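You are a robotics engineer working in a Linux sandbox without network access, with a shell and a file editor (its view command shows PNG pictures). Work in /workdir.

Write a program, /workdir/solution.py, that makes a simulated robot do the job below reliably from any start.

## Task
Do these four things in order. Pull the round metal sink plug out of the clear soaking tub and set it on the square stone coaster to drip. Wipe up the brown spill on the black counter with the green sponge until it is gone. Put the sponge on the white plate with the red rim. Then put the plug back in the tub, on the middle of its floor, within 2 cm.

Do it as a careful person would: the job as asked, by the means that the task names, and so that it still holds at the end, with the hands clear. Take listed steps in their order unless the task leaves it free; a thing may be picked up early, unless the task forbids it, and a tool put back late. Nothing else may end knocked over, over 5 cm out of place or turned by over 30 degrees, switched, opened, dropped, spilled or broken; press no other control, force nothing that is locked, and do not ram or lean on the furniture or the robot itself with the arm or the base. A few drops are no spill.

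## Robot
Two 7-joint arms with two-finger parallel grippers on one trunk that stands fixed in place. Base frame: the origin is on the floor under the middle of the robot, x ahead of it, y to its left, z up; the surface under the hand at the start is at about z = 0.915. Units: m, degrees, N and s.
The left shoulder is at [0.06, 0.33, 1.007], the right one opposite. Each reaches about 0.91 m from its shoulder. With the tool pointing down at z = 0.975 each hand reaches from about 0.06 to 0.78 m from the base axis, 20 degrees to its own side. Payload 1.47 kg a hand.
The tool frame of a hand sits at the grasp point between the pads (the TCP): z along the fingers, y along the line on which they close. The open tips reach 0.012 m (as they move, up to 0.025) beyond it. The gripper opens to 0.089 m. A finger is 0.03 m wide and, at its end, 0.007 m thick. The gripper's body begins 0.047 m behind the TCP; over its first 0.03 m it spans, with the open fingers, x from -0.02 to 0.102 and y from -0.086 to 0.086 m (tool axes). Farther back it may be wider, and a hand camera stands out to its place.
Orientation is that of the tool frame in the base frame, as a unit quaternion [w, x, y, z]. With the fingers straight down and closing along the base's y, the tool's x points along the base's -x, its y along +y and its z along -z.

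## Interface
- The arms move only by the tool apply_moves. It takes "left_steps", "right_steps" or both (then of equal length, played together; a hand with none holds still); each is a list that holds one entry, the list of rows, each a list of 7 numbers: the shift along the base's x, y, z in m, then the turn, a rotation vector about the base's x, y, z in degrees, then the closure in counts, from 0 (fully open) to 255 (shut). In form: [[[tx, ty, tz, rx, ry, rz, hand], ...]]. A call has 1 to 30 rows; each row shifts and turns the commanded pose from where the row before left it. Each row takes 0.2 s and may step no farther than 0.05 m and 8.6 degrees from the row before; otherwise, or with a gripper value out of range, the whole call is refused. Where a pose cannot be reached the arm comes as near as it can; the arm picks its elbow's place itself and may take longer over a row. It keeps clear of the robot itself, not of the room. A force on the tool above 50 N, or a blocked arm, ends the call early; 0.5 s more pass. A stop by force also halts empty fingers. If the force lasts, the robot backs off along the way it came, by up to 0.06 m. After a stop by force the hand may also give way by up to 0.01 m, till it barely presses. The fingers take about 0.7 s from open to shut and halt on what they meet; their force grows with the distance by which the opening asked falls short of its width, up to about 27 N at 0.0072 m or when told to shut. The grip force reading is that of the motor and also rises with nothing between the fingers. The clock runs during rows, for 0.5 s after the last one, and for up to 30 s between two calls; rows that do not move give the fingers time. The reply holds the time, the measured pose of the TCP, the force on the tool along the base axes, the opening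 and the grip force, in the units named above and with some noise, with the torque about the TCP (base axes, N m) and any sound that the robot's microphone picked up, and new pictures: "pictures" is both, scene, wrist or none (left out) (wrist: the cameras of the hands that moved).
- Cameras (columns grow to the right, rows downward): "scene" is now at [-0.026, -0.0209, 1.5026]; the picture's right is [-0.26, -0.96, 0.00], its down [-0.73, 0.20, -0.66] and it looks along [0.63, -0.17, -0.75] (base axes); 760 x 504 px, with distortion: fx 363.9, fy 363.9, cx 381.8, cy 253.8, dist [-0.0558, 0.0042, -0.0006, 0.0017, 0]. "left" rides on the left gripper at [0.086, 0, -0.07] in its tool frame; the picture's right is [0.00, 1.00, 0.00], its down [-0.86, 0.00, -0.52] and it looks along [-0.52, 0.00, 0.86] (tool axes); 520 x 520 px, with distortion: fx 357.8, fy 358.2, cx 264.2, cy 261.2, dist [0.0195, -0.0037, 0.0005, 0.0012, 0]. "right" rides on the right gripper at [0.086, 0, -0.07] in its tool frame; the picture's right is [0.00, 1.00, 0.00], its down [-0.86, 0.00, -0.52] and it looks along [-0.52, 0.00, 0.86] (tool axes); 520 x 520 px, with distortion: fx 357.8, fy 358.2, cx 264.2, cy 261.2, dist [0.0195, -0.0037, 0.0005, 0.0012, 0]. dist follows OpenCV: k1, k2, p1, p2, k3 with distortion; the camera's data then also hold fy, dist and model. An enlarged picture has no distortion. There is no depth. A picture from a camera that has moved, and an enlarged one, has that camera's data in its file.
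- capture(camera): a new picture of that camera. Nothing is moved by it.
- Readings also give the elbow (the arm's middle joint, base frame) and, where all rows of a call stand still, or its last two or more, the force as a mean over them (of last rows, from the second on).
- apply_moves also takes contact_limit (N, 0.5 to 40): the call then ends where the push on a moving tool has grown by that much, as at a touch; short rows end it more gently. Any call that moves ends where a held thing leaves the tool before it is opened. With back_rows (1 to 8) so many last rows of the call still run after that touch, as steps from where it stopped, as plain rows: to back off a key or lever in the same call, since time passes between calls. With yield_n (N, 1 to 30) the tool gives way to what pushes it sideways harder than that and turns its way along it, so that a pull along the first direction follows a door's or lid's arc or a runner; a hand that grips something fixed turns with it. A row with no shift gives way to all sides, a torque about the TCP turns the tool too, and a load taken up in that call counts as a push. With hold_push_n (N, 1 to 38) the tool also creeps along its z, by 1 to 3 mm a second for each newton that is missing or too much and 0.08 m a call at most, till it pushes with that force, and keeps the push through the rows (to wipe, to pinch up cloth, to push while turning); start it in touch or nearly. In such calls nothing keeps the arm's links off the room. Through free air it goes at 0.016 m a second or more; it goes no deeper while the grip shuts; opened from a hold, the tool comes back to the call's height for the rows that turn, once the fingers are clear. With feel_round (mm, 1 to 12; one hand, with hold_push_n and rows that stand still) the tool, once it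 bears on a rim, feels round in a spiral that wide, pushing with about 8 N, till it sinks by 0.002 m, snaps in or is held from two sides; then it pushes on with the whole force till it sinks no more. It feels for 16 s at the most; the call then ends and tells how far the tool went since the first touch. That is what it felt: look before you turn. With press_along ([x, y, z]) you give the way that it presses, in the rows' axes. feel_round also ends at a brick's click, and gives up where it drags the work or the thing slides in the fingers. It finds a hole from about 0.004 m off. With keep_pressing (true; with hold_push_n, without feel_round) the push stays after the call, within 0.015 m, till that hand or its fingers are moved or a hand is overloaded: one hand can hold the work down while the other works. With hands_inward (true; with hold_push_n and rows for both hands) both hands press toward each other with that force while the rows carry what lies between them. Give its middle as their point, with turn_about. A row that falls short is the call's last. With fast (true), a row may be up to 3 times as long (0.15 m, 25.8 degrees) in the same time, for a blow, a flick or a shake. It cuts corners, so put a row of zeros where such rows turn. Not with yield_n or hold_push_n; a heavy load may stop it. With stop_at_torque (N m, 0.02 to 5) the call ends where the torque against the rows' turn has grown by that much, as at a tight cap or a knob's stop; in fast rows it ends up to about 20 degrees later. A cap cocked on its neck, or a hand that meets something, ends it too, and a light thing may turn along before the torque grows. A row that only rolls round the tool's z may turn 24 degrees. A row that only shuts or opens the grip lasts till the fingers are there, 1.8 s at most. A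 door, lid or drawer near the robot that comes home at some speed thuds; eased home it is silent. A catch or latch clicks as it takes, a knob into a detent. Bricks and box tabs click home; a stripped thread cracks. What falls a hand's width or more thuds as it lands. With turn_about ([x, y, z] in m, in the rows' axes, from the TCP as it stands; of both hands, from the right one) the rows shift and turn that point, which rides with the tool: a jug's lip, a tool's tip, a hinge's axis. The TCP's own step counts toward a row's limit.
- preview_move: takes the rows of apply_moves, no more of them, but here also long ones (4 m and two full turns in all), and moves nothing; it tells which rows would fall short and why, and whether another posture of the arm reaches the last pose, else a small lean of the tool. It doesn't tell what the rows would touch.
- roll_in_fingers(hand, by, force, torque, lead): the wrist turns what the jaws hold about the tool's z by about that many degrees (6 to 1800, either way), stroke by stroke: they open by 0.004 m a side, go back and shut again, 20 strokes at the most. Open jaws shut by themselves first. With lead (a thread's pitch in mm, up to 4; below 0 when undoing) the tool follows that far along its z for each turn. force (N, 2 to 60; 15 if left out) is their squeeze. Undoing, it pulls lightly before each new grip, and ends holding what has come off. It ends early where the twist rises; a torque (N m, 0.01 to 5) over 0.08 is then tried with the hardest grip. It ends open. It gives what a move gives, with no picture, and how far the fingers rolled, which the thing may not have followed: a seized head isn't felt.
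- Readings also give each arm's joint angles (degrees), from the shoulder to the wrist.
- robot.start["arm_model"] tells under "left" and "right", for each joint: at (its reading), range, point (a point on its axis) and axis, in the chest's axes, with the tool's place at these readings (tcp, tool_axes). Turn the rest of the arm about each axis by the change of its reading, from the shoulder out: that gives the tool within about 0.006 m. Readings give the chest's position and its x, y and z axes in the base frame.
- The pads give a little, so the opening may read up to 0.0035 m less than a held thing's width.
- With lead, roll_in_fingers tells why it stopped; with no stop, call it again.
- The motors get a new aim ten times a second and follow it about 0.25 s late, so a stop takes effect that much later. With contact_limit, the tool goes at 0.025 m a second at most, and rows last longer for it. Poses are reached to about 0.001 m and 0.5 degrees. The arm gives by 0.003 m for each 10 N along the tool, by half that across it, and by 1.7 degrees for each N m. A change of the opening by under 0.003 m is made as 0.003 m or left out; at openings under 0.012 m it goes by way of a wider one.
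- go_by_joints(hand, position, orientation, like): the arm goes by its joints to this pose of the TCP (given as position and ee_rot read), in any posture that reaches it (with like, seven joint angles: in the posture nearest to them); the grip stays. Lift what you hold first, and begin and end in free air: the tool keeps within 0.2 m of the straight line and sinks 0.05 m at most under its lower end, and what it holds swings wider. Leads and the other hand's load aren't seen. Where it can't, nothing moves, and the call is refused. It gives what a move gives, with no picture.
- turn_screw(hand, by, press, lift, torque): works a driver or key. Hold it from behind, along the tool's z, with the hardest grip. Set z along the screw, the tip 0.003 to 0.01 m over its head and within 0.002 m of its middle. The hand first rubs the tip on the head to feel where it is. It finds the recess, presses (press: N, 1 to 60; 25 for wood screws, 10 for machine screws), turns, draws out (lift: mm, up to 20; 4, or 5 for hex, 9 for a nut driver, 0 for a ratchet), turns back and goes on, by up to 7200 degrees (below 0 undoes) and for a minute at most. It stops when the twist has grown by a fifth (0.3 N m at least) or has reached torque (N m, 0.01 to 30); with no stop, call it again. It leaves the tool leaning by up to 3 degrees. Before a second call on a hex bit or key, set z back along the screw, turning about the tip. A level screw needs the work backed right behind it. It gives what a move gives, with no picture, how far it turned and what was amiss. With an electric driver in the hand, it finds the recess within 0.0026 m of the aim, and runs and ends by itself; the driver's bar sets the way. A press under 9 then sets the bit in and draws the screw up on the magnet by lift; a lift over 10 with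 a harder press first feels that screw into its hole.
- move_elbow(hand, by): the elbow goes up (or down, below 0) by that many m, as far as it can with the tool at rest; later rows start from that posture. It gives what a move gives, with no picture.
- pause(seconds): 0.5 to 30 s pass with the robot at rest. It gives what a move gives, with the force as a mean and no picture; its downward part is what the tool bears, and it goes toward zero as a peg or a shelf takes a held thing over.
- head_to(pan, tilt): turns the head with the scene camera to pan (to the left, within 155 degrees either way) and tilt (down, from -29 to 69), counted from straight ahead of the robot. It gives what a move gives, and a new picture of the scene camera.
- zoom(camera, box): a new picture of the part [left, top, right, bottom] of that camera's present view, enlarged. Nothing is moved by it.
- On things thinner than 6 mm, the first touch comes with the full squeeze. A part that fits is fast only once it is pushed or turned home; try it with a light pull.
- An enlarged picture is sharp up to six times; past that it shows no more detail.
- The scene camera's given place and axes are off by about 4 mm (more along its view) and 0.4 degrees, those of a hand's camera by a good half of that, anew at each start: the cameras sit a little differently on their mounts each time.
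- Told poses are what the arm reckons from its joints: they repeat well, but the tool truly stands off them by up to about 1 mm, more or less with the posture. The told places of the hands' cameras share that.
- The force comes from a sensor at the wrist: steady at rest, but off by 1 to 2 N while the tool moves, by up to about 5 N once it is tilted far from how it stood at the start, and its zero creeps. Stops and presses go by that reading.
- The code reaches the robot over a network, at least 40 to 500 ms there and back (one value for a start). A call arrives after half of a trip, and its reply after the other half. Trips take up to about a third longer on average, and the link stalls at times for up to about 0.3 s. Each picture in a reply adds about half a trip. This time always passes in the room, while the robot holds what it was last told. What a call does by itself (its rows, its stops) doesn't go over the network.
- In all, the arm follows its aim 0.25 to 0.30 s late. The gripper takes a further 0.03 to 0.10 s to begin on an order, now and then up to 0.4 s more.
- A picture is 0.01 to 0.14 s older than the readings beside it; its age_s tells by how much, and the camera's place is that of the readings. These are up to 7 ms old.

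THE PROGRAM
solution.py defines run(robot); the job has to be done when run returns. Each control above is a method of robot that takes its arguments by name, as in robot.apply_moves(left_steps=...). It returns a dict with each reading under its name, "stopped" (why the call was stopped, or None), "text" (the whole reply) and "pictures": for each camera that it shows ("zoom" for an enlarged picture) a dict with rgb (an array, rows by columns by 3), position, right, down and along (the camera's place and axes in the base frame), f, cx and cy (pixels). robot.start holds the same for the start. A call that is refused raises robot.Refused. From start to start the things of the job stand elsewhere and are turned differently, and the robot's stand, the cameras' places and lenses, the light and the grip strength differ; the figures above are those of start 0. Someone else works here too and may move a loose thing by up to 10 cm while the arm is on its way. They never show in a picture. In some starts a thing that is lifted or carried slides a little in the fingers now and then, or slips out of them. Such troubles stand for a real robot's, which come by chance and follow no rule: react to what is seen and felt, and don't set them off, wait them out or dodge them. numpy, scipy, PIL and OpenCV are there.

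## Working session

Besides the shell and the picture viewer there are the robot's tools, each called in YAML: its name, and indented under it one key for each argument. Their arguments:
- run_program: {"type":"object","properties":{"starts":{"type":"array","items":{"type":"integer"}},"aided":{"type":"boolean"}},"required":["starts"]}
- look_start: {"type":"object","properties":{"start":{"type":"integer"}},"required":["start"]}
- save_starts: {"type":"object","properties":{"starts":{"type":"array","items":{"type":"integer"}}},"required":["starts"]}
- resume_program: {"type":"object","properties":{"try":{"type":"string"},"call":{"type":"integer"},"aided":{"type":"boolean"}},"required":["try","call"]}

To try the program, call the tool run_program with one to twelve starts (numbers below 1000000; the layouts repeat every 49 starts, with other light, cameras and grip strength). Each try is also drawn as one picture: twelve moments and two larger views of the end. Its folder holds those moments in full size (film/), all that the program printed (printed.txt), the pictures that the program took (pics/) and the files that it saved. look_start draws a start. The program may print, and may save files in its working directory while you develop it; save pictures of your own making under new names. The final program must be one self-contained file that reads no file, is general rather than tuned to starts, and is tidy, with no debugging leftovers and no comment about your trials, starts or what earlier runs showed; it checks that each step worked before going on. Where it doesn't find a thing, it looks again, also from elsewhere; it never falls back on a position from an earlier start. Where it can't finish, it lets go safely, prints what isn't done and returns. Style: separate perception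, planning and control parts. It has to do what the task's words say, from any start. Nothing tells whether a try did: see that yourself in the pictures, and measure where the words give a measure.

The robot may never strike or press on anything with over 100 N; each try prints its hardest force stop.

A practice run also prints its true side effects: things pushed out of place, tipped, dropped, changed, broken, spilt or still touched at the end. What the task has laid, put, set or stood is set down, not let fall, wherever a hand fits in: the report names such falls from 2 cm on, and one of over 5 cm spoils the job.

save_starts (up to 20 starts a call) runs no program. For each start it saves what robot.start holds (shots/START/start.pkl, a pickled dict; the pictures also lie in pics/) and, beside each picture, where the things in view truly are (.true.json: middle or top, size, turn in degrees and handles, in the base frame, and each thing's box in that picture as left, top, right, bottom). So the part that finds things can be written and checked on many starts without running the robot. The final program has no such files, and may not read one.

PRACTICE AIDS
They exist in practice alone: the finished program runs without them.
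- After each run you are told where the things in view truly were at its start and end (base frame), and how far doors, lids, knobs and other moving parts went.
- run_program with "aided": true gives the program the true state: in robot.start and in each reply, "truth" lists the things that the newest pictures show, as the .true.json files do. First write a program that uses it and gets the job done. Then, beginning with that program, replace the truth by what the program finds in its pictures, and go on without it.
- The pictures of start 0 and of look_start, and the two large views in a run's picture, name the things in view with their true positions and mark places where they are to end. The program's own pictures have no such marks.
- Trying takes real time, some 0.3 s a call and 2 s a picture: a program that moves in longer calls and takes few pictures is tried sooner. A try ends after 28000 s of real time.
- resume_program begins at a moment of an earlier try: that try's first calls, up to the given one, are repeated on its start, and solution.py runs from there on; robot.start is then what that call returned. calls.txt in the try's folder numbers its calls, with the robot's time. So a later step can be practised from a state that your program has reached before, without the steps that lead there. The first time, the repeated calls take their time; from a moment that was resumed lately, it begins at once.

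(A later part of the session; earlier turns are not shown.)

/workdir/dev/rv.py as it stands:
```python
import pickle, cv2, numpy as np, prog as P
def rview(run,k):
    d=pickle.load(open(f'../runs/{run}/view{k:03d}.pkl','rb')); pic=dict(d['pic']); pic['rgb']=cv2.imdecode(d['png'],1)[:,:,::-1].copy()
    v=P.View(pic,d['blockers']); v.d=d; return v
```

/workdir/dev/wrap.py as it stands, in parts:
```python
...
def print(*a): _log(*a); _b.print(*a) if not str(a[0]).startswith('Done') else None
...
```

View /workdir/dev/m1.png

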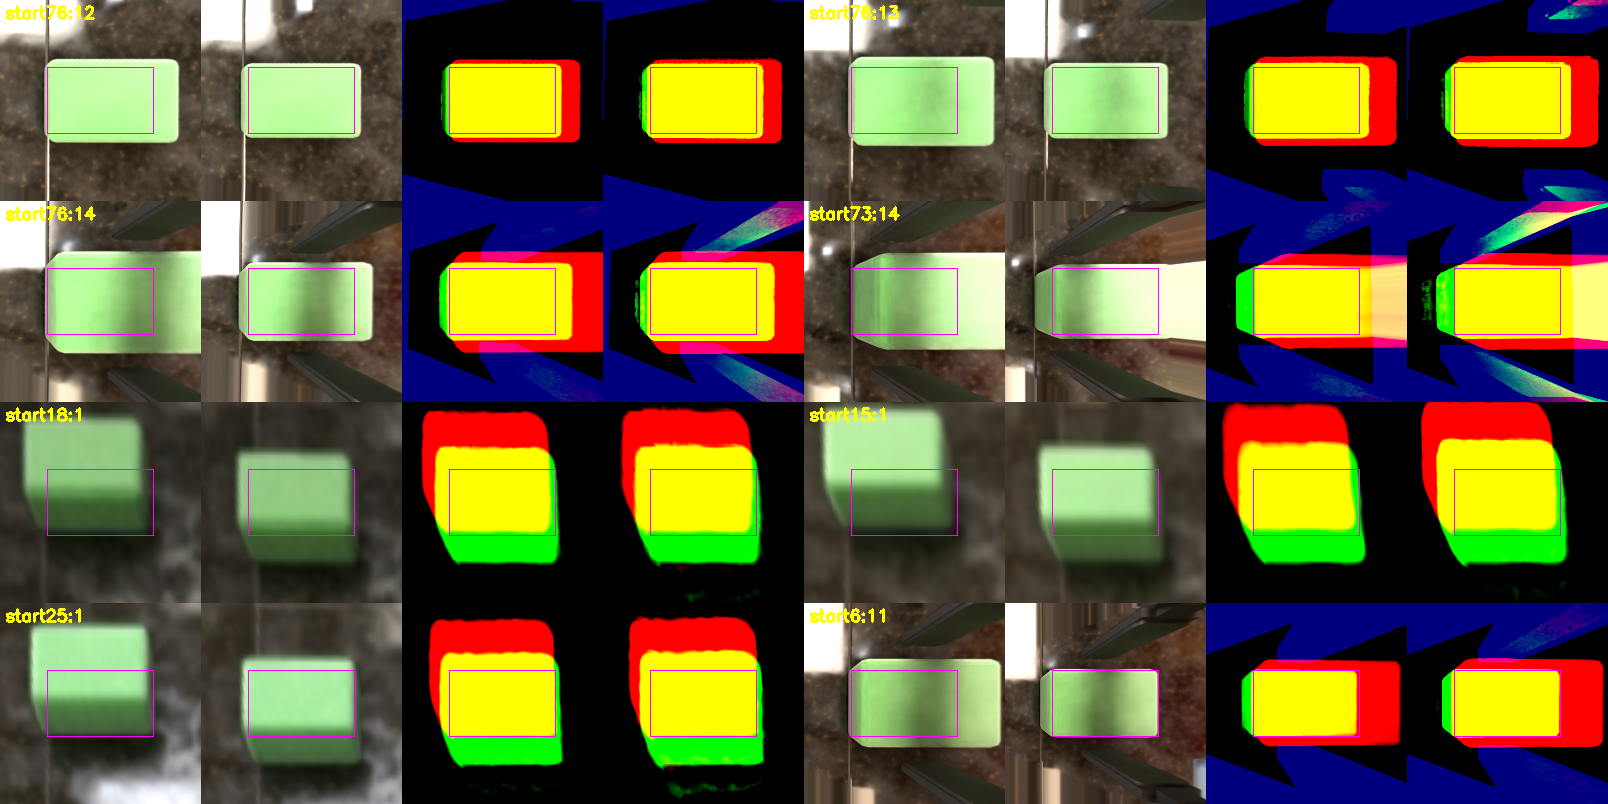

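```bash
cd /workdir/dev; python3 - <<'E'
from rv import *
import glob,os
for d in sorted(glob.glob('../runs/01[12]_*')):
    run=os.path.basename(d); v=rview(run,1); T=v.d['truth']
    print(run,[ (n[:6],T[n].get('size')) for n in ('green sponge','plug','travertine coaster','side plate') if n in T])
print(T['green sponge'])
for run,k in (('012_start76',12),('012_start76',14),('011_start6',11)):
    v=rview(run,k); print({a:(np.round(b,4).tolist() if not isinstance(b,str) and b is not None else b) for a,b in v.d['pic'].items()}, v.rgb.shape)
E
grep -B3 -A3 "FIND v1[234] sponge" ../runs/012_start76/log.txt | cut -c1-150; grep -B3 "FIND v11 sponge" ../runs/011_start6/log.txt | cut -c1-150
```

```text
011_start11 [('green ', None), ('plug', [0.068, 0.068, 0.027]), ('traver', [0.096, 0.096, 0.009]), ('side p', [0.19, 0.19, 0.02])]
011_start12 [('green ', None), ('plug', [0.068, 0.068, 0.027]), ('traver', [0.096, 0.096, 0.009]), ('side p', [0.19, 0.19, 0.02])]
011_start13 [('green ', None), ('plug', [0.068, 0.068, 0.027]), ('traver', [0.096, 0.096, 0.009]), ('side p', [0.19, 0.19, 0.02])]
011_start15 [('green ', None), ('plug', [0.068, 0.068, 0.027]), ('traver', [0.096, 0.096, 0.009]), ('side p', [0.19, 0.19, 0.02])]
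011_start16 [('green ', None), ('plug', [0.068, 0.068, 0.027]), ('traver', [0.096, 0.096, 0.009]), ('side p', [0.19, 0.19, 0.02])]
011_start19 [('green ', None), ('plug', [0.068, 0.068, 0.027]), ('traver', [0.096, 0.096, 0.009]), ('side p', [0.19, 0.19, 0.02])]
011_start20 [('green ', None), ('plug', [0.068, 0.068, 0.027]), ('traver', [0.096, 0.096, 0.009]), ('side p', [0.19, 0.19, 0.02])]
011_start21 [('green ', None), ('plug', [0.068, 0.068, 0.027]), ('traver', [0.096, 0.096, 0.009]), ('side p', [0.19, 0.19, 0.02])]
011_start28 [('green ', None), ('plug', [0.068, 0.068, 0.027]), ('traver', [0.096, 0.096, 0.009]), ('side p', [0.19, 0.19, 0.02])]
011_start29 [('green ', None), ('plug', [0.068, 0.068, 0.027]), ('traver', [0.096, 0.096, 0.009]), ('side p', [0.19, 0.19, 0.02])]
011_start6 [('green ', None), ('plug', [0.068, 0.068, 0.027]), ('traver', [0.096, 0.096, 0.009]), ('side p', [0.19, 0.19, 0.02])]
011_start7 [('green ', None), ('plug', [0.068, 0.068, 0.027]), ('traver', [0.096, 0.096, 0.009]), ('side p', [0.19, 0.19, 0.02])]
012_start49 [('green ', None), ('plug', [0.068, 0.068, 0.027]), ('traver', [0.096, 0.096, 0.009]), ('side p', [0.19, 0.19, 0.02])]
012_start50 [('green ', None), ('plug', [0.068, 0.068, 0.027]), ('traver', [0.096, 0.096, 0.009]), ('side p', [0.19, 0.19, 0.02])]
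012_start52 [('green ', None), ('plug', [0.068, 0.068, 0.027]), ('traver', [0.096, 0.096, 0.009]), ('side p', [0.19, 0.19, 0.02])]
012_start53 [('green ', None), ('plug', [0.068, 0.068, 0.027]), ('traver', [0.096, 0.096, 0.009]), ('side p', [0.19, 0.19, 0.02])]
012_start58 [('green ', None), ('plug', [0.068, 0.068, 0.027]), ('traver', [0.096, 0.096, 0.009]), ('side p', [0.19, 0.19, 0.02])]
012_start63 [('green ', None), ('plug', [0.068, 0.068, 0.027]), ('traver', [0.096, 0.096, 0.009]), ('side p', [0.19, 0.19, 0.02])]
012_start64 [('green ', None), ('plug', [0.068, 0.068, 0.027]), ('traver', [0.096, 0.096, 0.009]), ('side p', [0.19, 0.19, 0.02])]
012_start69 [('green ', None), ('plug', [0.068, 0.068, 0.027]), ('traver', [0.096, 0.096, 0.009]), ('side p', [0.19, 0.19, 0.02])]
012_start71 [('green ', None), ('plug', [0.068, 0.068, 0.027]), ('traver', [0.096, 0.096, 0.009]), ('side p', [0.19, 0.19, 0.02])]
012_start73 [('green ', None), ('plug', [0.068, 0.068, 0.027]), ('traver', [0.096, 0.096, 0.009]), ('side p', [0.19, 0.19, 0.02])]
012_start76 [('green ', None), ('plug', [0.068, 0.068, 0.027]), ('traver', [0.096, 0.096, 0.009]), ('side p', [0.19, 0.19, 0.02])]
012_start78 [('green ', None), ('plug', [0.068, 0.068, 0.027]), ('traver', [0.096, 0.096, 0.009]), ('side p', [0.19, 0.19, 0.02])]
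{'name': 'green sponge', 'centre': [0.78, 0.28, 0.93], 'corners': [[0.81, 0.232, 0.928], [0.81, 0.328, 0.932], [0.75, 0.328, 0.932], [0.75, 0.232, 0.932]], 'top_z': 0.945}
{'position': [0.682, 0.3174, 1.1278], 'right': [0.9997, -0.0253, 0.0029], 'down': [-0.0231, -0.8539, 0.5198], 'along': [-0.0107, -0.5197, -0.8543], 'f': 591.3, 'cx': 259.0, 'cy': 369.1, 'age_s': 0.031} (520, 520, 3)
{'position': [0.6821, 0.3086, 1.0171], 'right': [0.9997, -0.0248, 0.002], 'down': [-0.0224, -0.8588, 0.5119], 'along': [-0.0109, -0.5118, -0.8591], 'f': 361.0, 'cx': 264.7, 'cy': 254.5, 'age_s': 0.04} (520, 520, 3)
{'position': [0.6801, 0.267, 1.0176], 'right': [1.0, 0.0027, -0.0007], 'down': [0.0028, -0.8544, 0.5196], 'along': [0.0008, -0.5196, -0.8544], 'f': 361.0, 'cx': 264.7, 'cy': 254.5, 'age_s': 0.069} (520, 520, 3)
  #28 t78 l n18  p[0.7434, 0.2582, 1.0584] F[-0.2, 0.0, 0.5] w0.0887 ff0.1 q4 44 q7 99 el[0.3, 0.31, 1.19] 
   FIND v11 sponge near [0.744, 0.259] foot 0.915 -> [0.68, 0.231] yaw 88 score 0.81 err [0, 1] 
  #30 t81 l n4  p[0.6794, 0.2311, 1.0572] F[0.0, -0.1, 0.5] w0.0887 ff0.0 q4 54 q7 100 el[0.27, 0.31, 1.22] 
   FIND v12 sponge near [0.68, 0.231] foot 0.915 -> [0.68, 0.227] yaw 88 score 0.77 err [0, -3] 
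  #32 t83 l n2  p[0.6805, 0.2265, 0.9962] F[0.2, 0.0, 0.1] w0.0887 ff0.1 q4 67 q7 100 el[0.26, 0.31, 1.22] 
   FIND v13 sponge near [0.68, 0.227] foot 0.915 -> [0.679, 0.223] yaw 88 score 0.64 err [-1, -7] 
  #34 t85 l n1  p[0.6795, 0.2231, 0.9975] F[-0.2, 0.1, 0.4] w0.0887 ff0.0 q4 67 q7 101 el[0.26, 0.31, 1.23] 
  #35 t90 l n17 {'contact_limit': 4.0} p[0.6797, 0.2231, 0.9464] F[0.0, 0.0, 0.3] w0.0887 ff0.1 q4 75 q7 101 el[0.26, 0.31, 1.22] 
   FIND v14 sponge near [0.679, 0.223] foot 0.915 -> [0.693, 0.198] yaw 0 score 0.56 err [13, -32] 
Trying again: the sponge does not lie between the fingers.
  #37 t95 l n16  p[0.6936, 0.1969, 1.0576] F[0.1, 0.3, 0.7] w0.0887 ff0.0 q4 43 q7 16 el[0.29, 0.3, 1.19] 
   FIND v15 sponge near [0.693, 0.198] foot 0.915 -> [0.679, 0.231] yaw 88 score 0.72 err [-1, 1] 
   FIND v10 sponge near [0.679, 0.18] foot 0.915 -> [0.68, 0.181] yaw 90 score 0.96 err [0, 1] 
  #26 t58 l n1  p[0.6798, 0.1808, 0.9967] F[0.1, -0.1, 0.0] w0.0887 ff0.1 q4 63 q7 107 el[0.27, 0.3, 1.22] 
  #27 t63 l n17 {'contact_limit': 4.0} p[0.6799, 0.1804, 0.9474] F[-0.8, -0.1, -0.1] w0.0887 ff0.1 q4 71 q7 107 el[0.27, 0.3, 1.22] 
   FIND v11 sponge near [0.68, 0.181] foot 0.915 -> [0.68, 0.183] yaw 90 score 0.98 err [0, 3] 
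```

```bash
cd /workdir; ls; wc -l src/*; cat src/p0_head.py src/p1_perc.py
```

```text
dev
pics
runs
shots
solution.py
src
src_bak1
start0
   48 src/p0_head.py
  430 src/p1_perc.py
  257 src/p2_plan.py
  603 src/p3_ctrl.py
 1338 total
"""Plug onto the coaster, wipe up the spill, sponge onto the plate, plug back into the tub.

Perception: pictures are flattened onto horizontal planes and matched with shape models.
Planning:   hand poses within reach, low carrying routes, wiping strokes that spare the neighbours.
Control:    guarded moves, and the four steps, each checked and repeated where it did not work.
"""
from collections import namedtuple
from dataclasses import dataclass, field, replace

import cv2
import numpy as np
from scipy import ndimage, sparse
from scipy.sparse.csgraph import dijkstra
from scipy.spatial.transform import Rotation

COUNTER_Z = 0.915
WORK_LOW, WORK_HIGH = (0.10, -0.62), (0.98, 0.52)
TRACE = 0.01    # less than this share of a puddle's brown does not show

# Sizes of the things (m); heights count from the thing's own foot.
PLUG_RADIUS, PLUG_HEIGHT, KNOB_RADIUS, KNOB_HEIGHT = 0.034, 0.027, 0.0105, 0.021
TUB_SIZE, TUB_HEIGHT, TUB_FLOOR = (0.140, 0.110), 0.060, 0.004
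COASTER_SIZE, COASTER_HEIGHT = (0.096, 0.096), 0.009
SPONGE_SIZE, SPONGE_HEIGHT = (0.096, 0.060), 0.030
PLATE_RADIUS, PLATE_HEIGHT, PLATE_FLOOR = 0.095, 0.020, 0.006


def unit(degrees):
    return np.array([np.cos(np.radians(degrees)), np.sin(np.radians(degrees))])


def turned(points, degrees):
    c, s = unit(degrees)
    return np.asarray(points, float) @ np.array([[c, s], [-s, c]])


def bearing(vector):
    return np.degrees(np.arctan2(vector[1], vector[0]))


def distance(a, b):
    return float(np.linalg.norm(np.asarray(a)[:2] - np.asarray(b)[:2]))


def ramp(value, zero, one):
    return np.clip((value - zero) / (one - zero), 0.0, 1.0)


# ======================================================================================
# Perception
# ======================================================================================

class Chart:
    """A raster over the counter: rows run along x, columns along y."""

    def __init__(self, low, high, cell):
        self.low, self.cell = np.array(low, float), cell
        axes = [np.arange(a, b + cell / 2, cell) for a, b in zip(low, high)]
        self.xy = np.stack(np.meshgrid(*axes, indexing="ij"), axis=-1)
        self.shape = self.xy.shape[:2]

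    @classmethod
    def around(cls, centre, half, cell):
        half = np.ceil(half / cell) * cell
        return cls(np.asarray(centre) - half, np.asarray(centre) + half, cell)

    def index(self, xy):
        cells = np.round((np.asarray(xy) - self.low) / self.cell).astype(int)
        cells = np.clip(cells, 0, np.array(self.shape) - 1)
        return cells[..., 0], cells[..., 1]

    def marked(self, points):
        mask = np.zeros(self.shape, bool)
        mask[self.index(points)] = True
        return mask

    def gap_to(self, mask):
        """Distance from each cell to the nearest cell of the mask."""
        if not mask.any():
            return np.full(self.shape, np.inf)
        return ndimage.distance_transform_edt(~mask) * self.cell


class View:
    """One picture with its camera; `blockers` are convex point sets that hide what lies behind."""

    def __init__(self, picture, blockers=()):
        self.camera = picture
        self.position = np.asarray(picture["position"], float)
        self.rgb = np.asarray(picture["rgb"], np.float32)
        self.clear = np.ones(self.rgb.shape[:2], np.float32)
        for points in blockers:
            pixels = project(picture, points, distort=False)
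            pixels = np.clip(pixels[np.isfinite(pixels).all(axis=1)], -2e4, 2e4)
            if len(pixels) > 2:
                cv2.fillConvexPoly(self.clear, cv2.convexHull(pixels.astype(np.int32)), 0.0)

    def flatten(self, chart, z):
        """The picture as it falls on the level plane at z, and which cells it shows."""
        points = np.dstack([chart.xy, np.full(chart.shape, z)])
        pixels = np.nan_to_num(project(self.camera, points), nan=-9.0).astype(np.float32)
        middle = points[chart.shape[0] // 2, chart.shape[1] // 2]
        pixels_per_cell = chart.cell * self.camera["f"] / np.linalg.norm(middle - self.position)
        rgb = cv2.GaussianBlur(self.rgb, (0, 0), max(0.5, 0.35 * pixels_per_cell))
        flat = cv2.remap(rgb, pixels, None, cv2.INTER_LINEAR, borderMode=cv2.BORDER_REPLICATE)
        return flat, cv2.remap(self.clear, pixels, None, cv2.INTER_LINEAR) > 0.99

    def shows(self, thing):
        chart = Chart.around(thing.xy, MODELS[thing.name].radius, 0.005)
        return self.flatten(chart, thing.foot)[1][thing.gap(chart.xy) < 0].mean() > 0.8


def project(camera, points, distort=True):
    """Pixels of base-frame points; NaN for those behind the camera."""
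    offset = np.asarray(points, float) - np.asarray(camera["position"])
    depth = offset @ np.asarray(camera["along"])
    depth = np.where(depth > 0.005, depth, np.nan)
    x = offset @ np.asarray(camera["right"]) / depth
    y = offset @ np.asarray(camera["down"]) / depth
    if distort and camera.get("dist") is not None:
        k1, k2, p1, p2, k3 = camera["dist"]
        r2 = x * x + y * y
        gain = np.where(r2 < 3.0, 1 + k1 * r2 + k2 * r2 ** 2 + k3 * r2 ** 3, np.nan)
        x, y = (x * gain + 2 * p1 * x * y + p2 * (r2 + 2 * x * x),
                y * gain + 2 * p2 * x * y + p1 * (r2 + 2 * y * y))
    return np.stack([camera["f"] * x + camera["cx"],
                     camera.get("fy", camera["f"]) * y + camera["cy"]], axis=-1)


# ---- Colours: each gives 0..1 for how well a cell fits ----

def warmth(rgb):
    """Saturation toward red, and hue from red (0) to yellow (1)."""
    r, g, b = np.moveaxis(rgb, -1, 0)
    return (r - b) / (r + 1), (g - b) / np.maximum(r - b, 1)


def green(rgb):
    r, g, b = np.moveaxis(rgb, -1, 0)
    return ramp((g - (r + b) / 2) / (g + 1), 0.08, 0.16) * ramp((g - r) / (g + 1), -0.04, 0.03) * ramp(g, 28, 45)


def red(rgb):
    saturation, hue = warmth(rgb)
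    return ramp(saturation, 0.15, 0.30) * ramp(hue, 0.36, 0.24) * ramp(rgb[..., 0], 55, 80)


def white(rgb):
    return ramp(rgb.min(axis=-1), 90, 130) * ramp(warmth(rgb)[0], 0.42, 0.33)


def tan(rgb):
    saturation, hue = warmth(rgb)
    washed_out = 0.15 * ramp(rgb[..., 0], 195, 235)
    return (ramp(saturation + washed_out, 0.19, 0.27) * ramp(saturation, 0.60, 0.50) * ramp(saturation, 0.04, 0.10)
            * ramp(hue, 0.28, 0.38) * ramp(rgb[..., 0], 100, 140))


def brown(rgb):
    saturation, hue = warmth(rgb)
    return (ramp(saturation, 0.12, 0.24) * ramp(hue, 0.25, 0.35) * ramp(hue, 0.95, 0.80)
            * ramp(rgb[..., 0] - rgb[..., 2], 25, 45))


def blue(rgb):
    r, g, b = np.moveaxis(rgb, -1, 0)
    return ramp((b - r) / (b + 15), 0.02, 0.25) * ramp(b - g, -2, 6)


def coloured(rgb):
    return np.maximum(green(rgb), ramp(warmth(rgb)[0], 0.25, 0.40) * ramp(rgb[..., 0], 70, 100))


def unlike_steel(rgb):
    return np.maximum(coloured(rgb), ramp(rgb.max(axis=-1), 95, 70) * ramp(rgb[..., 2] - rgb[..., 0], 8, 0))


def unlike_water(rgb):
    return np.maximum(coloured(rgb), ramp(rgb[..., 0], 150, 190) * ramp(rgb[..., 2] - rgb[..., 0], 15, 0))


def tint(rgb, sample):
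    """Colour apart from the counter's black and the lamps' glare, as they are in the sampled cells.

    A length of 1 is the most that the bare counter shows.
    """
    colours = rgb[sample] if sample.any() else rgb.reshape(-1, 3)
    level = colours.max(axis=-1)
    black = np.median(colours[level <= np.percentile(level, 40)], axis=0)
    shiny = (level > 100) & (np.ptp(colours, axis=-1) < 0.3 * level)
    glare = np.median(colours[shiny], axis=0) - 0.99 * black if shiny.mean() > 0.02 else np.ones(3)
    glare /= np.linalg.norm(glare)
    shine = ((rgb - black) @ glare)[..., None]
    return (rgb - black - shine * glare) / (7.5 + 0.0375 * np.abs(shine))


def wet(rgb, valid):
    """The valid cells that are brown, even if glare makes them pale."""
    r, _, b = np.moveaxis(tint(rgb, valid), -1, 0)
    return valid & ((brown(rgb) > 0.5) | ((r - b > 0.8) & (rgb.min(axis=-1) > 100)))


def edge_field(rgb):
    """Edge direction as a doubled angle, so that dark-on-light and light-on-dark count alike."""
    level = cv2.GaussianBlur(np.log(rgb + 25), (0, 0), 0.8)
    dx, dy = np.gradient(level, axis=(0, 1))
    xx, yy, xy = (dx * dx).sum(-1), (dy * dy).sum(-1), (dx * dy).sum(-1)
    strength = xx + yy + 0.05 ** 2
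    return (xx - yy) / strength, 2 * xy / strength


# ---- Shapes, as signed distances (negative inside) ----

def disc(radius):
    return lambda p: np.linalg.norm(p, axis=-1) - radius


def box(size, corner=0.0):
    def signed(p):
        q = np.abs(p) - (np.asarray(size) / 2 - corner)
        return np.linalg.norm(np.maximum(q, 0), axis=-1) + np.minimum(q.max(axis=-1), 0) - corner
    return signed


Edge = namedtuple("Edge", "weight shape height")
Tint = namedtuple("Tint", "weight shape heights colour inner outer")  # colour within a band of the shape
Model = namedtuple("Model", "outline height radius symmetry least features")
Least = namedtuple("Least", "expected elsewhere")  # the score that counts as a sighting

MODELS = {
    "plug": Model(disc(PLUG_RADIUS), PLUG_HEIGHT, 0.04, 0, Least(0.41, 0.47), [
        Edge(0.35, disc(PLUG_RADIUS), 0.003),
        Edge(0.30, disc(0.0273), 0.0055),
        Edge(0.35, disc(KNOB_RADIUS), 0.019),
        Tint(-0.35, disc(0.027), (0.0055,), unlike_steel, -0.014, -0.002)]),
    "tub": Model(box(TUB_SIZE, 0.01), TUB_HEIGHT, 0.10, 180, Least(0.42, 0.47), [
        Edge(0.20, box((0.138, 0.108), 0.016), 0.059),
        Edge(0.30, box((0.134, 0.104), 0.004), 0.023),
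        Edge(0.30, box((0.136, 0.106), 0.004), 0.0),
        Tint(0.25, box((0.134, 0.104)), (0.023,), blue, -0.02, -0.002),
        Tint(-0.25, box((0.134, 0.104)), (0.0, 0.023), blue, 0.003, 0.012),
        Tint(-0.30, box((0.134, 0.104)), (0.023,), unlike_water, -0.06, -0.002)]),
    "coaster": Model(box(COASTER_SIZE), COASTER_HEIGHT, 0.09, 90, Least(0.50, 0.67), [
        Edge(0.50, box(COASTER_SIZE), COASTER_HEIGHT),
        Tint(0.50, box(COASTER_SIZE), (COASTER_HEIGHT,), tan, -0.012, -0.002),
        Tint(-0.50, box(COASTER_SIZE), (0.0, COASTER_HEIGHT), tan, 0.003, 0.013)]),
    "sponge": Model(box(SPONGE_SIZE, 0.005), SPONGE_HEIGHT, 0.08, 180, Least(0.45, 0.51), [
        Tint(0.50, box(SPONGE_SIZE, 0.005), (0.006, 0.028), green, -0.05, -0.001),
        Tint(0.50, box(SPONGE_SIZE, 0.005), (0.006, 0.028), green, -0.008, -0.001),
        Tint(-1.0, box(SPONGE_SIZE, 0.005), (0.006, 0.028), green, 0.001, 0.010)]),
    "plate": Model(disc(PLATE_RADIUS), PLATE_HEIGHT, 0.11, 0, Least(0.45, 0.50), [
        Edge(0.30, disc(PLATE_RADIUS), 0.019),
        Tint(0.40, disc(0.085), (0.017,), red, -0.003, 0.003),
        Tint(0.30, disc(0.070), (0.012,), white, -0.008, 0.003),
        Tint(-0.40, disc(0.070), (0.012,), red, -0.008, 0.003)]),
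}


@dataclass
class Thing:
    name: str
    xy: np.ndarray
    yaw: float          # of the long side
    foot: float         # z of what it stands on
    score: float = 0.0
    doubt: float = 0.0  # how far from here it may be while it is lost

    def gap(self, points):
        """Distance of points from its outline, negative inside."""
        return MODELS[self.name].outline(turned(np.asarray(points) - self.xy, -self.yaw))


def feature_layers(view, chart, feature, foot):
    """What a view holds for one feature: its evidence layers, and where they are valid."""
    if isinstance(feature, Edge):
        rgb, seen = view.flatten(chart, foot + feature.height)
        seen = ndimage.binary_erosion(seen, iterations=2)
        return [layer * seen for layer in edge_field(rgb)], seen
    flats = [view.flatten(chart, foot + height) for height in feature.heights]
    seen = np.all([seen for _, seen in flats], axis=0)
    return [np.min([feature.colour(rgb) for rgb, _ in flats], axis=0) * seen], seen


def feature_kernels(feature, radius, yaw, cell):
    """The kernels to go with a feature's layers, and the feature's own weighting of cells."""
    signed = feature.shape(turned(Chart.around((0, 0), radius, cell).xy, -yaw))
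    if isinstance(feature, Tint):
        cover = ramp(signed - feature.inner, -cell / 2, cell / 2) * ramp(feature.outer - signed, -cell / 2, cell / 2)
        cover /= cover.sum()
        return [cover], cover
    cover = ramp(np.abs(signed), cell, 0)
    cover /= cover.sum()
    dx, dy = np.gradient(signed)
    normal = 2 * np.arctan2(dy, dx)
    return [cover * np.cos(normal), cover * np.sin(normal)], cover


def correlate(layer, kernel):
    return cv2.filter2D(layer.astype(np.float32), -1, kernel.astype(np.float32), borderType=cv2.BORDER_CONSTANT)


def best_match(view, name, foot, low, high, cell, yaws):
    model = MODELS[name]
    chart = Chart(np.asarray(low) - model.radius, np.asarray(high) + model.radius, cell)
    outside = ((chart.xy < low) | (chart.xy > high)).any(axis=-1)
    evidence = [feature_layers(view, chart, feature, foot) for feature in model.features]
    best = None
    for yaw in yaws:
        score = np.zeros(chart.shape)
        for feature, (layers, seen) in zip(model.features, evidence):
            kernels, cover = feature_kernels(feature, model.radius, yaw, cell)
            fit = sum(correlate(layer, kernel) for layer, kernel in zip(layers, kernels))
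            score += feature.weight * fit / np.maximum(correlate(seen, cover), 0.55)
        score[outside] = -1
        peak = np.unravel_index(score.argmax(), chart.shape)
        if best is None or score[peak] > best.score:
            best = Thing(name, chart.xy[peak], yaw, foot, float(score[peak]))
    return best


def match(view, name, foot, low, high):
    """The best fit within a rectangle, first rough and then fine."""
    symmetry = MODELS[name].symmetry
    cell = 0.0015 if name == "plug" else 0.003
    rough = best_match(view, name, foot, low, high, cell, np.arange(0, max(symmetry, 1), 7.5))
    yaws = rough.yaw + np.arange(-6, 6.1, 1.5) if symmetry else [0.0]
    fine = best_match(view, name, foot, rough.xy - 0.008, rough.xy + 0.008, cell / 2, yaws)
    return replace(fine, score=max(fine.score, rough.score))


def find(view, name, near=None, within=0.13, foot=COUNTER_Z):
    """The thing as the view shows it, near a place or anywhere on the counter, or None."""
    least = MODELS[name].least
    if near is None:
        windows = [(WORK_LOW, WORK_HIGH, least.elsewhere)]
    else:
        windows = [(near - within, near + within, least.elsewhere), (near - 0.012, near + 0.012, least.expected)]
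    for low, high, enough in windows:
        thing = match(view, name, foot, low, high)
        if thing.score >= enough:
            return thing
    return None


def find_moved(view, last):
    """The thing at a new place, if the view fits that clearly better than its last place; else None."""
    if not view.shows(last):
        return None
    yaws = last.yaw + np.array([-5.0, 0.0, 5.0])
    stayed = best_match(view, last.name, last.foot, last.xy - 0.009, last.xy + 0.009, 0.0015, yaws)
    thing = find(view, last.name, last.xy, foot=last.foot)
    return thing if thing and thing.score > stayed.score + 0.1 else None


def regions(mask):
    labels, count = ndimage.label(mask)
    return [labels == k for k in range(1, count + 1)]


def covered_by(view, chart, things, margin):
    """Cells of the counter that the things stand on or hide from this view."""
    covered = np.zeros(chart.shape, bool)
    for thing in things:
        top = thing.foot + MODELS[thing.name].height
        for z in np.linspace(COUNTER_Z, top, 6):
            share = (z - COUNTER_Z) / (view.position[2] - COUNTER_Z)
            covered |= thing.gap(chart.xy + share * (view.position[:2] - chart.xy)) < margin
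    return covered


def find_spill(view, chart, things):
    """Points of the largest brown puddle that lies free on the counter, or None."""
    rgb, seen = view.flatten(chart, COUNTER_Z)
    free = seen & ~covered_by(view, chart, things, 0.008)
    puddles = ndimage.binary_fill_holes(ndimage.binary_closing(wet(rgb, free)))
    saturation, hue = warmth(rgb)
    best, best_fit = None, 0.0
    for region in regions(ndimage.binary_opening(puddles, iterations=max(1, round(0.003 / chart.cell)))):
        points = chart.xy[region]
        area = len(points) * chart.cell ** 2
        if not 0.001 < area < 0.02 or np.ptp(points, axis=0).max() > 0.2:
            continue
        gap = chart.gap_to(region)
        around = (gap > 0.008) & (gap < 0.03) & free
        alone = np.mean((rgb[around][:, 0] < 60) | (saturation[around] < 0.2)) if around.any() else 0.0
        fit = (alone ** 2 * ramp(area, 0.0, 0.004) * ramp(abs(np.median(hue[region]) - 0.48), 0.22, 0.08)
               * ramp(np.percentile(saturation[region], 90), 0.1, 0.45) * ramp(np.median(rgb[region][:, 0]), 70, 110))
        if fit > max(best_fit, 0.2):
            best, best_fit = points, fit
    return best


def browner(rgb, other, valid):
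    """By what share of a puddle's tint one picture is browner than another, exposure and shadows aside."""
    if valid.sum() < 200:
        return np.zeros(valid.shape)
    rgb, other = (cv2.GaussianBlur(picture, (0, 0), 1.5) for picture in (rgb, other))
    terms = np.dstack([other, other[..., 1] ** 2 / 255, np.ones(valid.shape)])
    alike = valid
    for _ in range(4):
        change = rgb - terms @ np.linalg.lstsq(terms[alike], rgb[alike], rcond=None)[0]
        size = np.linalg.norm(change, axis=-1)
        alike = valid & (size <= 2.5 * np.median(size[valid]))
    excess = change[..., 0] - change[..., 2] - 0.7 * np.abs(change[..., 1])
    plain = ndimage.binary_opening(valid & (excess > max(2.0, 3 * np.median(size[valid]))))
    return plain * np.minimum(excess / 100, 1.0)


@dataclass
class Terrain:
    """The counter: how far each cell lies inside its edge, and where unnamed things stand."""
    chart: Chart
    inside: np.ndarray
    clutter: np.ndarray


def map_terrain(view, things, spill):
    chart = Chart(WORK_LOW, WORK_HIGH, 0.005)
    rgb, seen = view.flatten(chart, COUNTER_Z)
    known = covered_by(view, chart, things, 0.012) | (chart.gap_to(chart.marked(spill)) < 0.02)
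    near = np.linalg.norm(chart.xy - np.mean([thing.xy for thing in things], axis=0), axis=-1) < 0.3
    plain = np.linalg.norm(tint(rgb, seen & near & ~known), axis=-1) < 1
    bare = max(regions(ndimage.binary_opening(plain & seen, iterations=2)), key=np.sum)
    counter = np.zeros(chart.shape, np.uint8)
    cv2.fillConvexPoly(counter, cv2.convexHull(np.argwhere(bare)[:, ::-1].astype(np.int32)), 1)
    inside = chart.gap_to(counter == 0)
    clutter = ~(plain | known) & seen & (inside > 0.03)
    clutter = ndimage.binary_opening(ndimage.binary_closing(clutter), iterations=2)
    for region in regions(clutter):
        clutter[region] = region.sum() * chart.cell ** 2 > 0.0025
    return Terrain(chart, inside, clutter)


class Mess:
    """What may be left of the spill: `dirt` falls where the sponge rubs and rises where brown is seen."""

    def __init__(self, spill):
        self.middle = spill.mean(axis=0)
        self.chart = Chart.around(self.middle, 0.20, 0.002)
        self.puddles = self.visible = self.chart.marked(spill)
        self.dirt = self.spread(self.puddles, 0.022)
        self.last = None
        self.rounds = 0

    def area(self, cells):
        return cells.sum() * self.chart.cell ** 2

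    def spread(self, cells, margin):
        """The cells, and less so those that the sponge may push liquid onto."""
        gap = self.chart.gap_to(cells)
        return np.where(gap < 0.004, 1.0, 0.2 * (gap < margin))

    def wiped(self, wipe):
        self.dirt = wipe.left
        self.rounds += 1

    def inspect(self, view, things):
        """Adds puddles, what has been smeared since the last look, and a tenth of what has been taken up."""
        rgb, seen = view.flatten(self.chart, COUNTER_Z)
        near = np.linalg.norm(self.chart.xy - self.middle, axis=-1) < 0.14
        valid = seen & near & ~covered_by(view, self.chart, things, 0.010)
        self.puddles = ndimage.binary_opening(wet(rgb, valid), np.ones((2, 2)))
        self.dirt = np.maximum(self.dirt, self.spread(self.puddles, 0.012))
        if self.last:
            before, both = self.last[0], valid & self.last[1]
            smeared, taken = browner(rgb, before, both), browner(before, rgb, both)
            self.dirt = np.maximum(self.dirt, ndimage.maximum_filter(np.maximum(smeared, 0.1 * taken), 5))
            if self.rounds:
                self.visible = self.puddles | (smeared > TRACE)
        self.last = rgb, valid

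    def room_beside(self, thing):
        """How far the sponge can keep off a thing and still cover all the brown that shows."""
        nearest = thing.gap(self.chart.xy[self.visible]).min(initial=1.0)
        return np.clip(nearest - 0.008, 0.003, 0.014)

    def gone(self):
        return not self.puddles.any() and self.area(self.dirt > TRACE) < 1e-4
```

```bash
cd /workdir; cat src/p2_plan.py
```

```text
# ======================================================================================
# Planning
# ======================================================================================

SIDE = {"left": 1, "right": -1}
SHOULDER = {hand: np.array([0.06, 0.33 * side, 1.007]) for hand, side in SIDE.items()}
WRIST_BACK, WRIST_ASIDE = 0.247, 0.076     # place of the wrist's middle from the TCP
SPAN_LEAST, SPAN_MOST = 0.29, 0.638        # easy range from shoulder to wrist
LEAN_MOST = 36.0
FULL_OPENING, FINGER_HALF_WIDTH = 0.0888, 0.015
CLUTTER_HEIGHT = 0.07
CARRY_GAP = 0.024                          # under a load; enough for it to sag in the fingers
FADE_LENGTH = 0.055                        # rubbing this far leaves a third of a film


@dataclass
class Pose:
    """`facing` is the bearing of the hand's camera side; `lean` (degrees, x and y) tips the fingers from plumb."""
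    position: np.ndarray
    facing: float
    lean: np.ndarray = field(default_factory=lambda: np.zeros(2))

    @property
    def axes(self):
        tip = Rotation.from_rotvec([self.lean[1], -self.lean[0], 0], degrees=True)
        return (tip * Rotation.from_euler("xz", [180, self.facing], degrees=True)).as_matrix()

    def to_base(self, points):
        return np.asarray(points) @ self.axes.T + self.position

    def to_tool(self, points):
        return (np.asarray(points) - self.position) @ self.axes

    def backed(self, by):
        return replace(self, position=self.position - by * self.axes[:, 2])

    def raised(self, by):
        return replace(self, position=self.position + [0, 0, by])

    def toward(self, other, share):
        return Pose(self.position + share * (other.position - self.position),
                    self.facing + share * (other.facing - self.facing),
                    self.lean + share * (other.lean - self.lean))


def outward(hand, xy):
    return bearing(np.asarray(xy)[:2] - SHOULDER[hand][:2])


def nearest_turn(angle, to, period=360.0):
    return to + (angle - to + period / 2) % period - period / 2


def span(hand, pose):
    """Distance from the shoulder to the wrist."""
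    along = pose.axes[:, 2]
    arm = pose.position - WRIST_BACK * along - SHOULDER[hand]
    axial = arm @ along
    return np.hypot(axial, np.linalg.norm(arm - axial * along) - WRIST_ASIDE)


def leaned_to_reach(hand, pose):
    """The pose, with the fingers leaning away from the shoulder as far as the reach calls for."""
    step = 0.5 * unit(outward(hand, pose.position))
    while span(hand, pose) > SPAN_MOST and np.linalg.norm(pose.lean) < LEAN_MOST:
        pose = replace(pose, lean=pose.lean + step)
    return pose


def lean_needed(hand, xy, z):
    return float(np.linalg.norm(leaned_to_reach(hand, Pose(np.array([*xy, z]), 0.0)).lean))


def strain(hand, places, z):
    """How awkward it is for a hand to work at all of these places."""
    lean = max(lean_needed(hand, xy, z) for xy in places)
    nearest = min(span(hand, Pose(np.array([*xy, z]), 0.0, lean * unit(outward(hand, xy)))) for xy in places)
    return lean + 400 * max(0.0, SPAN_LEAST - nearest)


def tip_reach(opening):
    """How far the fingertips stand beyond the TCP."""
    return np.interp(opening, [0.0, 0.02, 0.033, 0.047, 0.061, 0.075, 0.089],
                     [0.0245, 0.025, 0.0246, 0.0232, 0.0204, 0.017, 0.012])


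def finger_points(opening):
    """Convex outlines of the two fingers, in tool axes."""
    inner, tip = opening / 2 - 0.002, tip_reach(opening) + 0.002
    profile = [(inner, tip), (inner + 0.013, tip), (inner, -0.05), (inner + 0.05, -0.05), (inner + 0.025, -0.005)]
    return [np.array([(x, side * y, z) for x in (-0.018, 0.018) for y, z in profile]) for side in (-1, 1)]


def prism(xy, low, high):
    return np.array([(*point, z) for point in xy for z in (low, high)])


def plug_grasp(hand, plug, lean):
    """Fingers on both sides of the knob, their tips just clear of the disc."""
    facing = outward(hand, plug.xy)
    pose = Pose(np.array([*plug.xy, plug.foot + KNOB_HEIGHT]), facing, lean * unit(facing))
    cos, sin = unit(lean)
    return pose.backed(tip_reach(0.02) - (KNOB_HEIGHT - 0.0085 - FINGER_HALF_WIDTH * sin) / cos)


def sponge_grasp(hand, sponge):
    """Fingers across the middle of the sponge, the camera rather to the arm's own side; leaning only to reach."""
    facing = nearest_turn(sponge.yaw, outward(hand, sponge.xy) + 30 * SIDE[hand], 180.0)
    pose = leaned_to_reach(hand, Pose(np.array([*sponge.xy, sponge.foot + 0.032]), facing))
    tips = [(x, y * (opening / 2 + 0.007), tip_reach(opening)) for opening in (0.045, 0.06, 0.075)
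            for x in (-FINGER_HALF_WIDTH, FINGER_HALF_WIDTH) for y in (-1, 1)]
    pose = pose.raised(max(0.0, sponge.foot + 0.002 - pose.to_base(tips)[:, 2].min()))
    back = (pose.position[2] - sponge.foot - SPONGE_HEIGHT / 2) * np.radians(pose.lean)
    return replace(pose, position=pose.position - [*back, 0])


@dataclass
class Load:
    """A thing in a hand, in tool axes."""
    name: str
    hand: str
    foot: np.ndarray      # middle of its underside
    hull: np.ndarray
    lean: np.ndarray      # the hand's lean, seen from its facing, that keeps the thing level
    radius: float

    @classmethod
    def taken(cls, hand, thing, pose):
        if thing.name == "plug":
            outline, height, radius = [PLUG_RADIUS * unit(a) for a in range(0, 360, 30)], 0.006, PLUG_RADIUS
        else:
            corners = np.array([(1, 1), (1, -1), (-1, -1), (-1, 1)]) * SPONGE_SIZE / 2
            outline, height, radius = turned(corners, thing.yaw), SPONGE_HEIGHT, np.hypot(*SPONGE_SIZE) / 2
        hull = prism(thing.xy + outline, thing.foot, thing.foot + height)
        return cls(thing.name, hand, pose.to_tool([*thing.xy, thing.foot]), pose.to_tool(hull),
                   turned(pose.lean, -pose.facing), radius)

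    def place(self, pose):
        """Where the thing is with the hand at this pose, and the z of its lowest point."""
        return pose.to_base(self.foot)[:2], pose.to_base(self.hull)[:, 2].min()

    def pose_at(self, xy, z, facing):
        """The hand's pose that brings the thing over xy, with its lowest point at z."""
        pose = Pose(np.array([*xy, z]), facing, turned(self.lean, facing))
        for _ in range(3):
            at, lowest = self.place(pose)
            pose = replace(pose, position=pose.position + [*(xy - at), z - lowest])
            pose = leaned_to_reach(self.hand, pose)
        return pose


def support_z(things, xy):
    """Height of what a thing at xy stands on."""
    floors = {"tub": TUB_FLOOR, "coaster": COASTER_HEIGHT, "plate": PLATE_FLOOR}
    under = [floors[t.name] for t in things if t.name in floors and t.gap(xy) < 0]
    return COUNTER_Z + max(under, default=0.0)


def resampled(path, step):
    path = np.asarray(path, float)
    along = np.concatenate([[0], np.cumsum(np.linalg.norm(np.diff(path, axis=0), axis=1))])
    marks = np.linspace(0, along[-1], max(2, int(np.ceil(along[-1] / step)) + 1))
    return np.stack([np.interp(marks, along, column) for column in path.T], axis=-1)


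def height_map(terrain, things, radius):
    """For each place of a load of this radius, the top of whatever would be under it."""
    top = np.where(terrain.chart.gap_to(terrain.clutter) < radius, COUNTER_Z + CLUTTER_HEIGHT, COUNTER_Z)
    for thing in things:
        near = thing.gap(terrain.chart.xy) < radius + thing.doubt
        top[near] = np.maximum(top[near], thing.foot + MODELS[thing.name].height)
    return top


def plan_route(terrain, things, radius, start, goal):
    """Points (x, y, z of the load's underside) of a low way that avoids tall things and the counter's edge."""
    chart = terrain.chart
    top = height_map(terrain, things, radius + 0.015)
    roomy = ndimage.uniform_filter(top, 7) - COUNTER_Z
    cost = 1 + 60 * (top - COUNTER_Z + roomy) + 8 * ramp(terrain.inside, 0.10, 0.0)
    number = np.arange(cost.size).reshape(chart.shape)
    links = []
    for di, dj in [(0, 1), (1, -1), (1, 0), (1, 1), (1, 2), (1, -2), (2, 1), (2, -1)]:
        here = number[:-2, 2:-2].ravel()
        there = here + di * chart.shape[1] + dj
        links.append((np.hypot(di, dj) * (cost.flat[here] + cost.flat[there]), here, there))
    weights, heres, theres = map(np.concatenate, zip(*links))
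    graph = sparse.csr_matrix((weights, (heres, theres)), shape=(cost.size, cost.size))
    before = dijkstra(graph, False, number[chart.index(goal)], True)[1]
    path, node = [start], before[number[chart.index(start)]]
    while node >= 0:
        path.append(chart.xy.reshape(-1, 2)[node])
        node = before[node]
    path = resampled(path + [goal], 0.005)
    path[1:-1] = ndimage.uniform_filter1d(path, 5, axis=0, mode="nearest")[1:-1]
    z = top[chart.index(path)] + CARRY_GAP
    return np.column_stack([path, ndimage.maximum_filter1d(z, 11, mode="nearest")])


def free_spot(terrain, things, spill, near, hands):
    """The nearest bare place for the sponge where these hands can take it with plumb fingers."""
    chart = terrain.chart
    fit = (height_map(terrain, things, 0.085) <= COUNTER_Z) & (terrain.inside > 0.09)
    fit &= chart.gap_to(chart.marked(spill)) > 0.06
    for hand in hands:
        out = np.linalg.norm(chart.xy - SHOULDER[hand][:2], axis=-1)
        fit &= (out > 0.30) & (out < 0.655)
    places = chart.xy[fit]
    return places[np.linalg.norm(places - near, axis=1).argmin()] if len(places) else None


Wipe = namedtuple("Wipe", "facing path left")


def plan_wipe(chart, dirt, low_blocks, tall_blocks, facings):
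    """The zigzag, over all facings, that leaves the least of `dirt`; it skirts what is blocked."""
    local = Chart.around((0, 0), 0.08, chart.cell).xy
    points = chart.xy[dirt >= min(TRACE / 2, dirt.max())]
    best, least = None, np.inf
    for facing in facings:
        sole = box(SPONGE_SIZE)(turned(local, -facing))
        knuckles = box((0.04, 0.11))(turned(local, -facing))
        barred = (correlate(low_blocks | tall_blocks, sole < 0.001) + correlate(tall_blocks, knuckles < 0)) > 0.5
        if barred.all():
            continue
        nearest = ndimage.distance_transform_edt(barred, return_distances=False, return_indices=True)
        path = zigzag(points, facing)
        if chart.gap_to(barred)[chart.index(path[0])] > chart.gap_to(barred)[chart.index(path[-1])]:
            path = path[::-1]
        for _ in range(5):
            path = resampled(path, 0.004)
            cells = chart.index(path)
            path = np.where(barred[cells][:, None], chart.xy[nearest[0][cells], nearest[1][cells]], path)
        travel = np.zeros(chart.shape)
        np.add.at(travel, chart.index(path[1:]), np.linalg.norm(np.diff(path, axis=0), axis=1))
        left = dirt * np.exp(-correlate(travel, sole < -0.003) / FADE_LENGTH)
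        badness = left.sum() + 0.002 * dirt.sum() * abs(facing - facings[0]) / 90
        if badness < least:
            best, least = Wipe(facing, path, left), badness
    return best


def zigzag(points, facing):
    """Overlapping lanes along the sponge's length that cover the points."""
    along, across = turned(points, -facing).T
    low, high = across.min() + 0.008, across.max() - 0.008
    middle = (low + high) / 2
    half = max((high - low) / 2, 0.008)
    path = []
    for k, lane in enumerate(np.linspace(middle - half, middle + half, int(np.ceil(2 * half / 0.022)) + 1)):
        under = along[np.abs(across - lane) < SPONGE_SIZE[1] / 2]
        if len(under):
            ends = [(under.min() - 0.012, lane), (under.max() + 0.012, lane)]
            path += ends[::-1] if k % 2 else ends
    return turned(path, facing)
```

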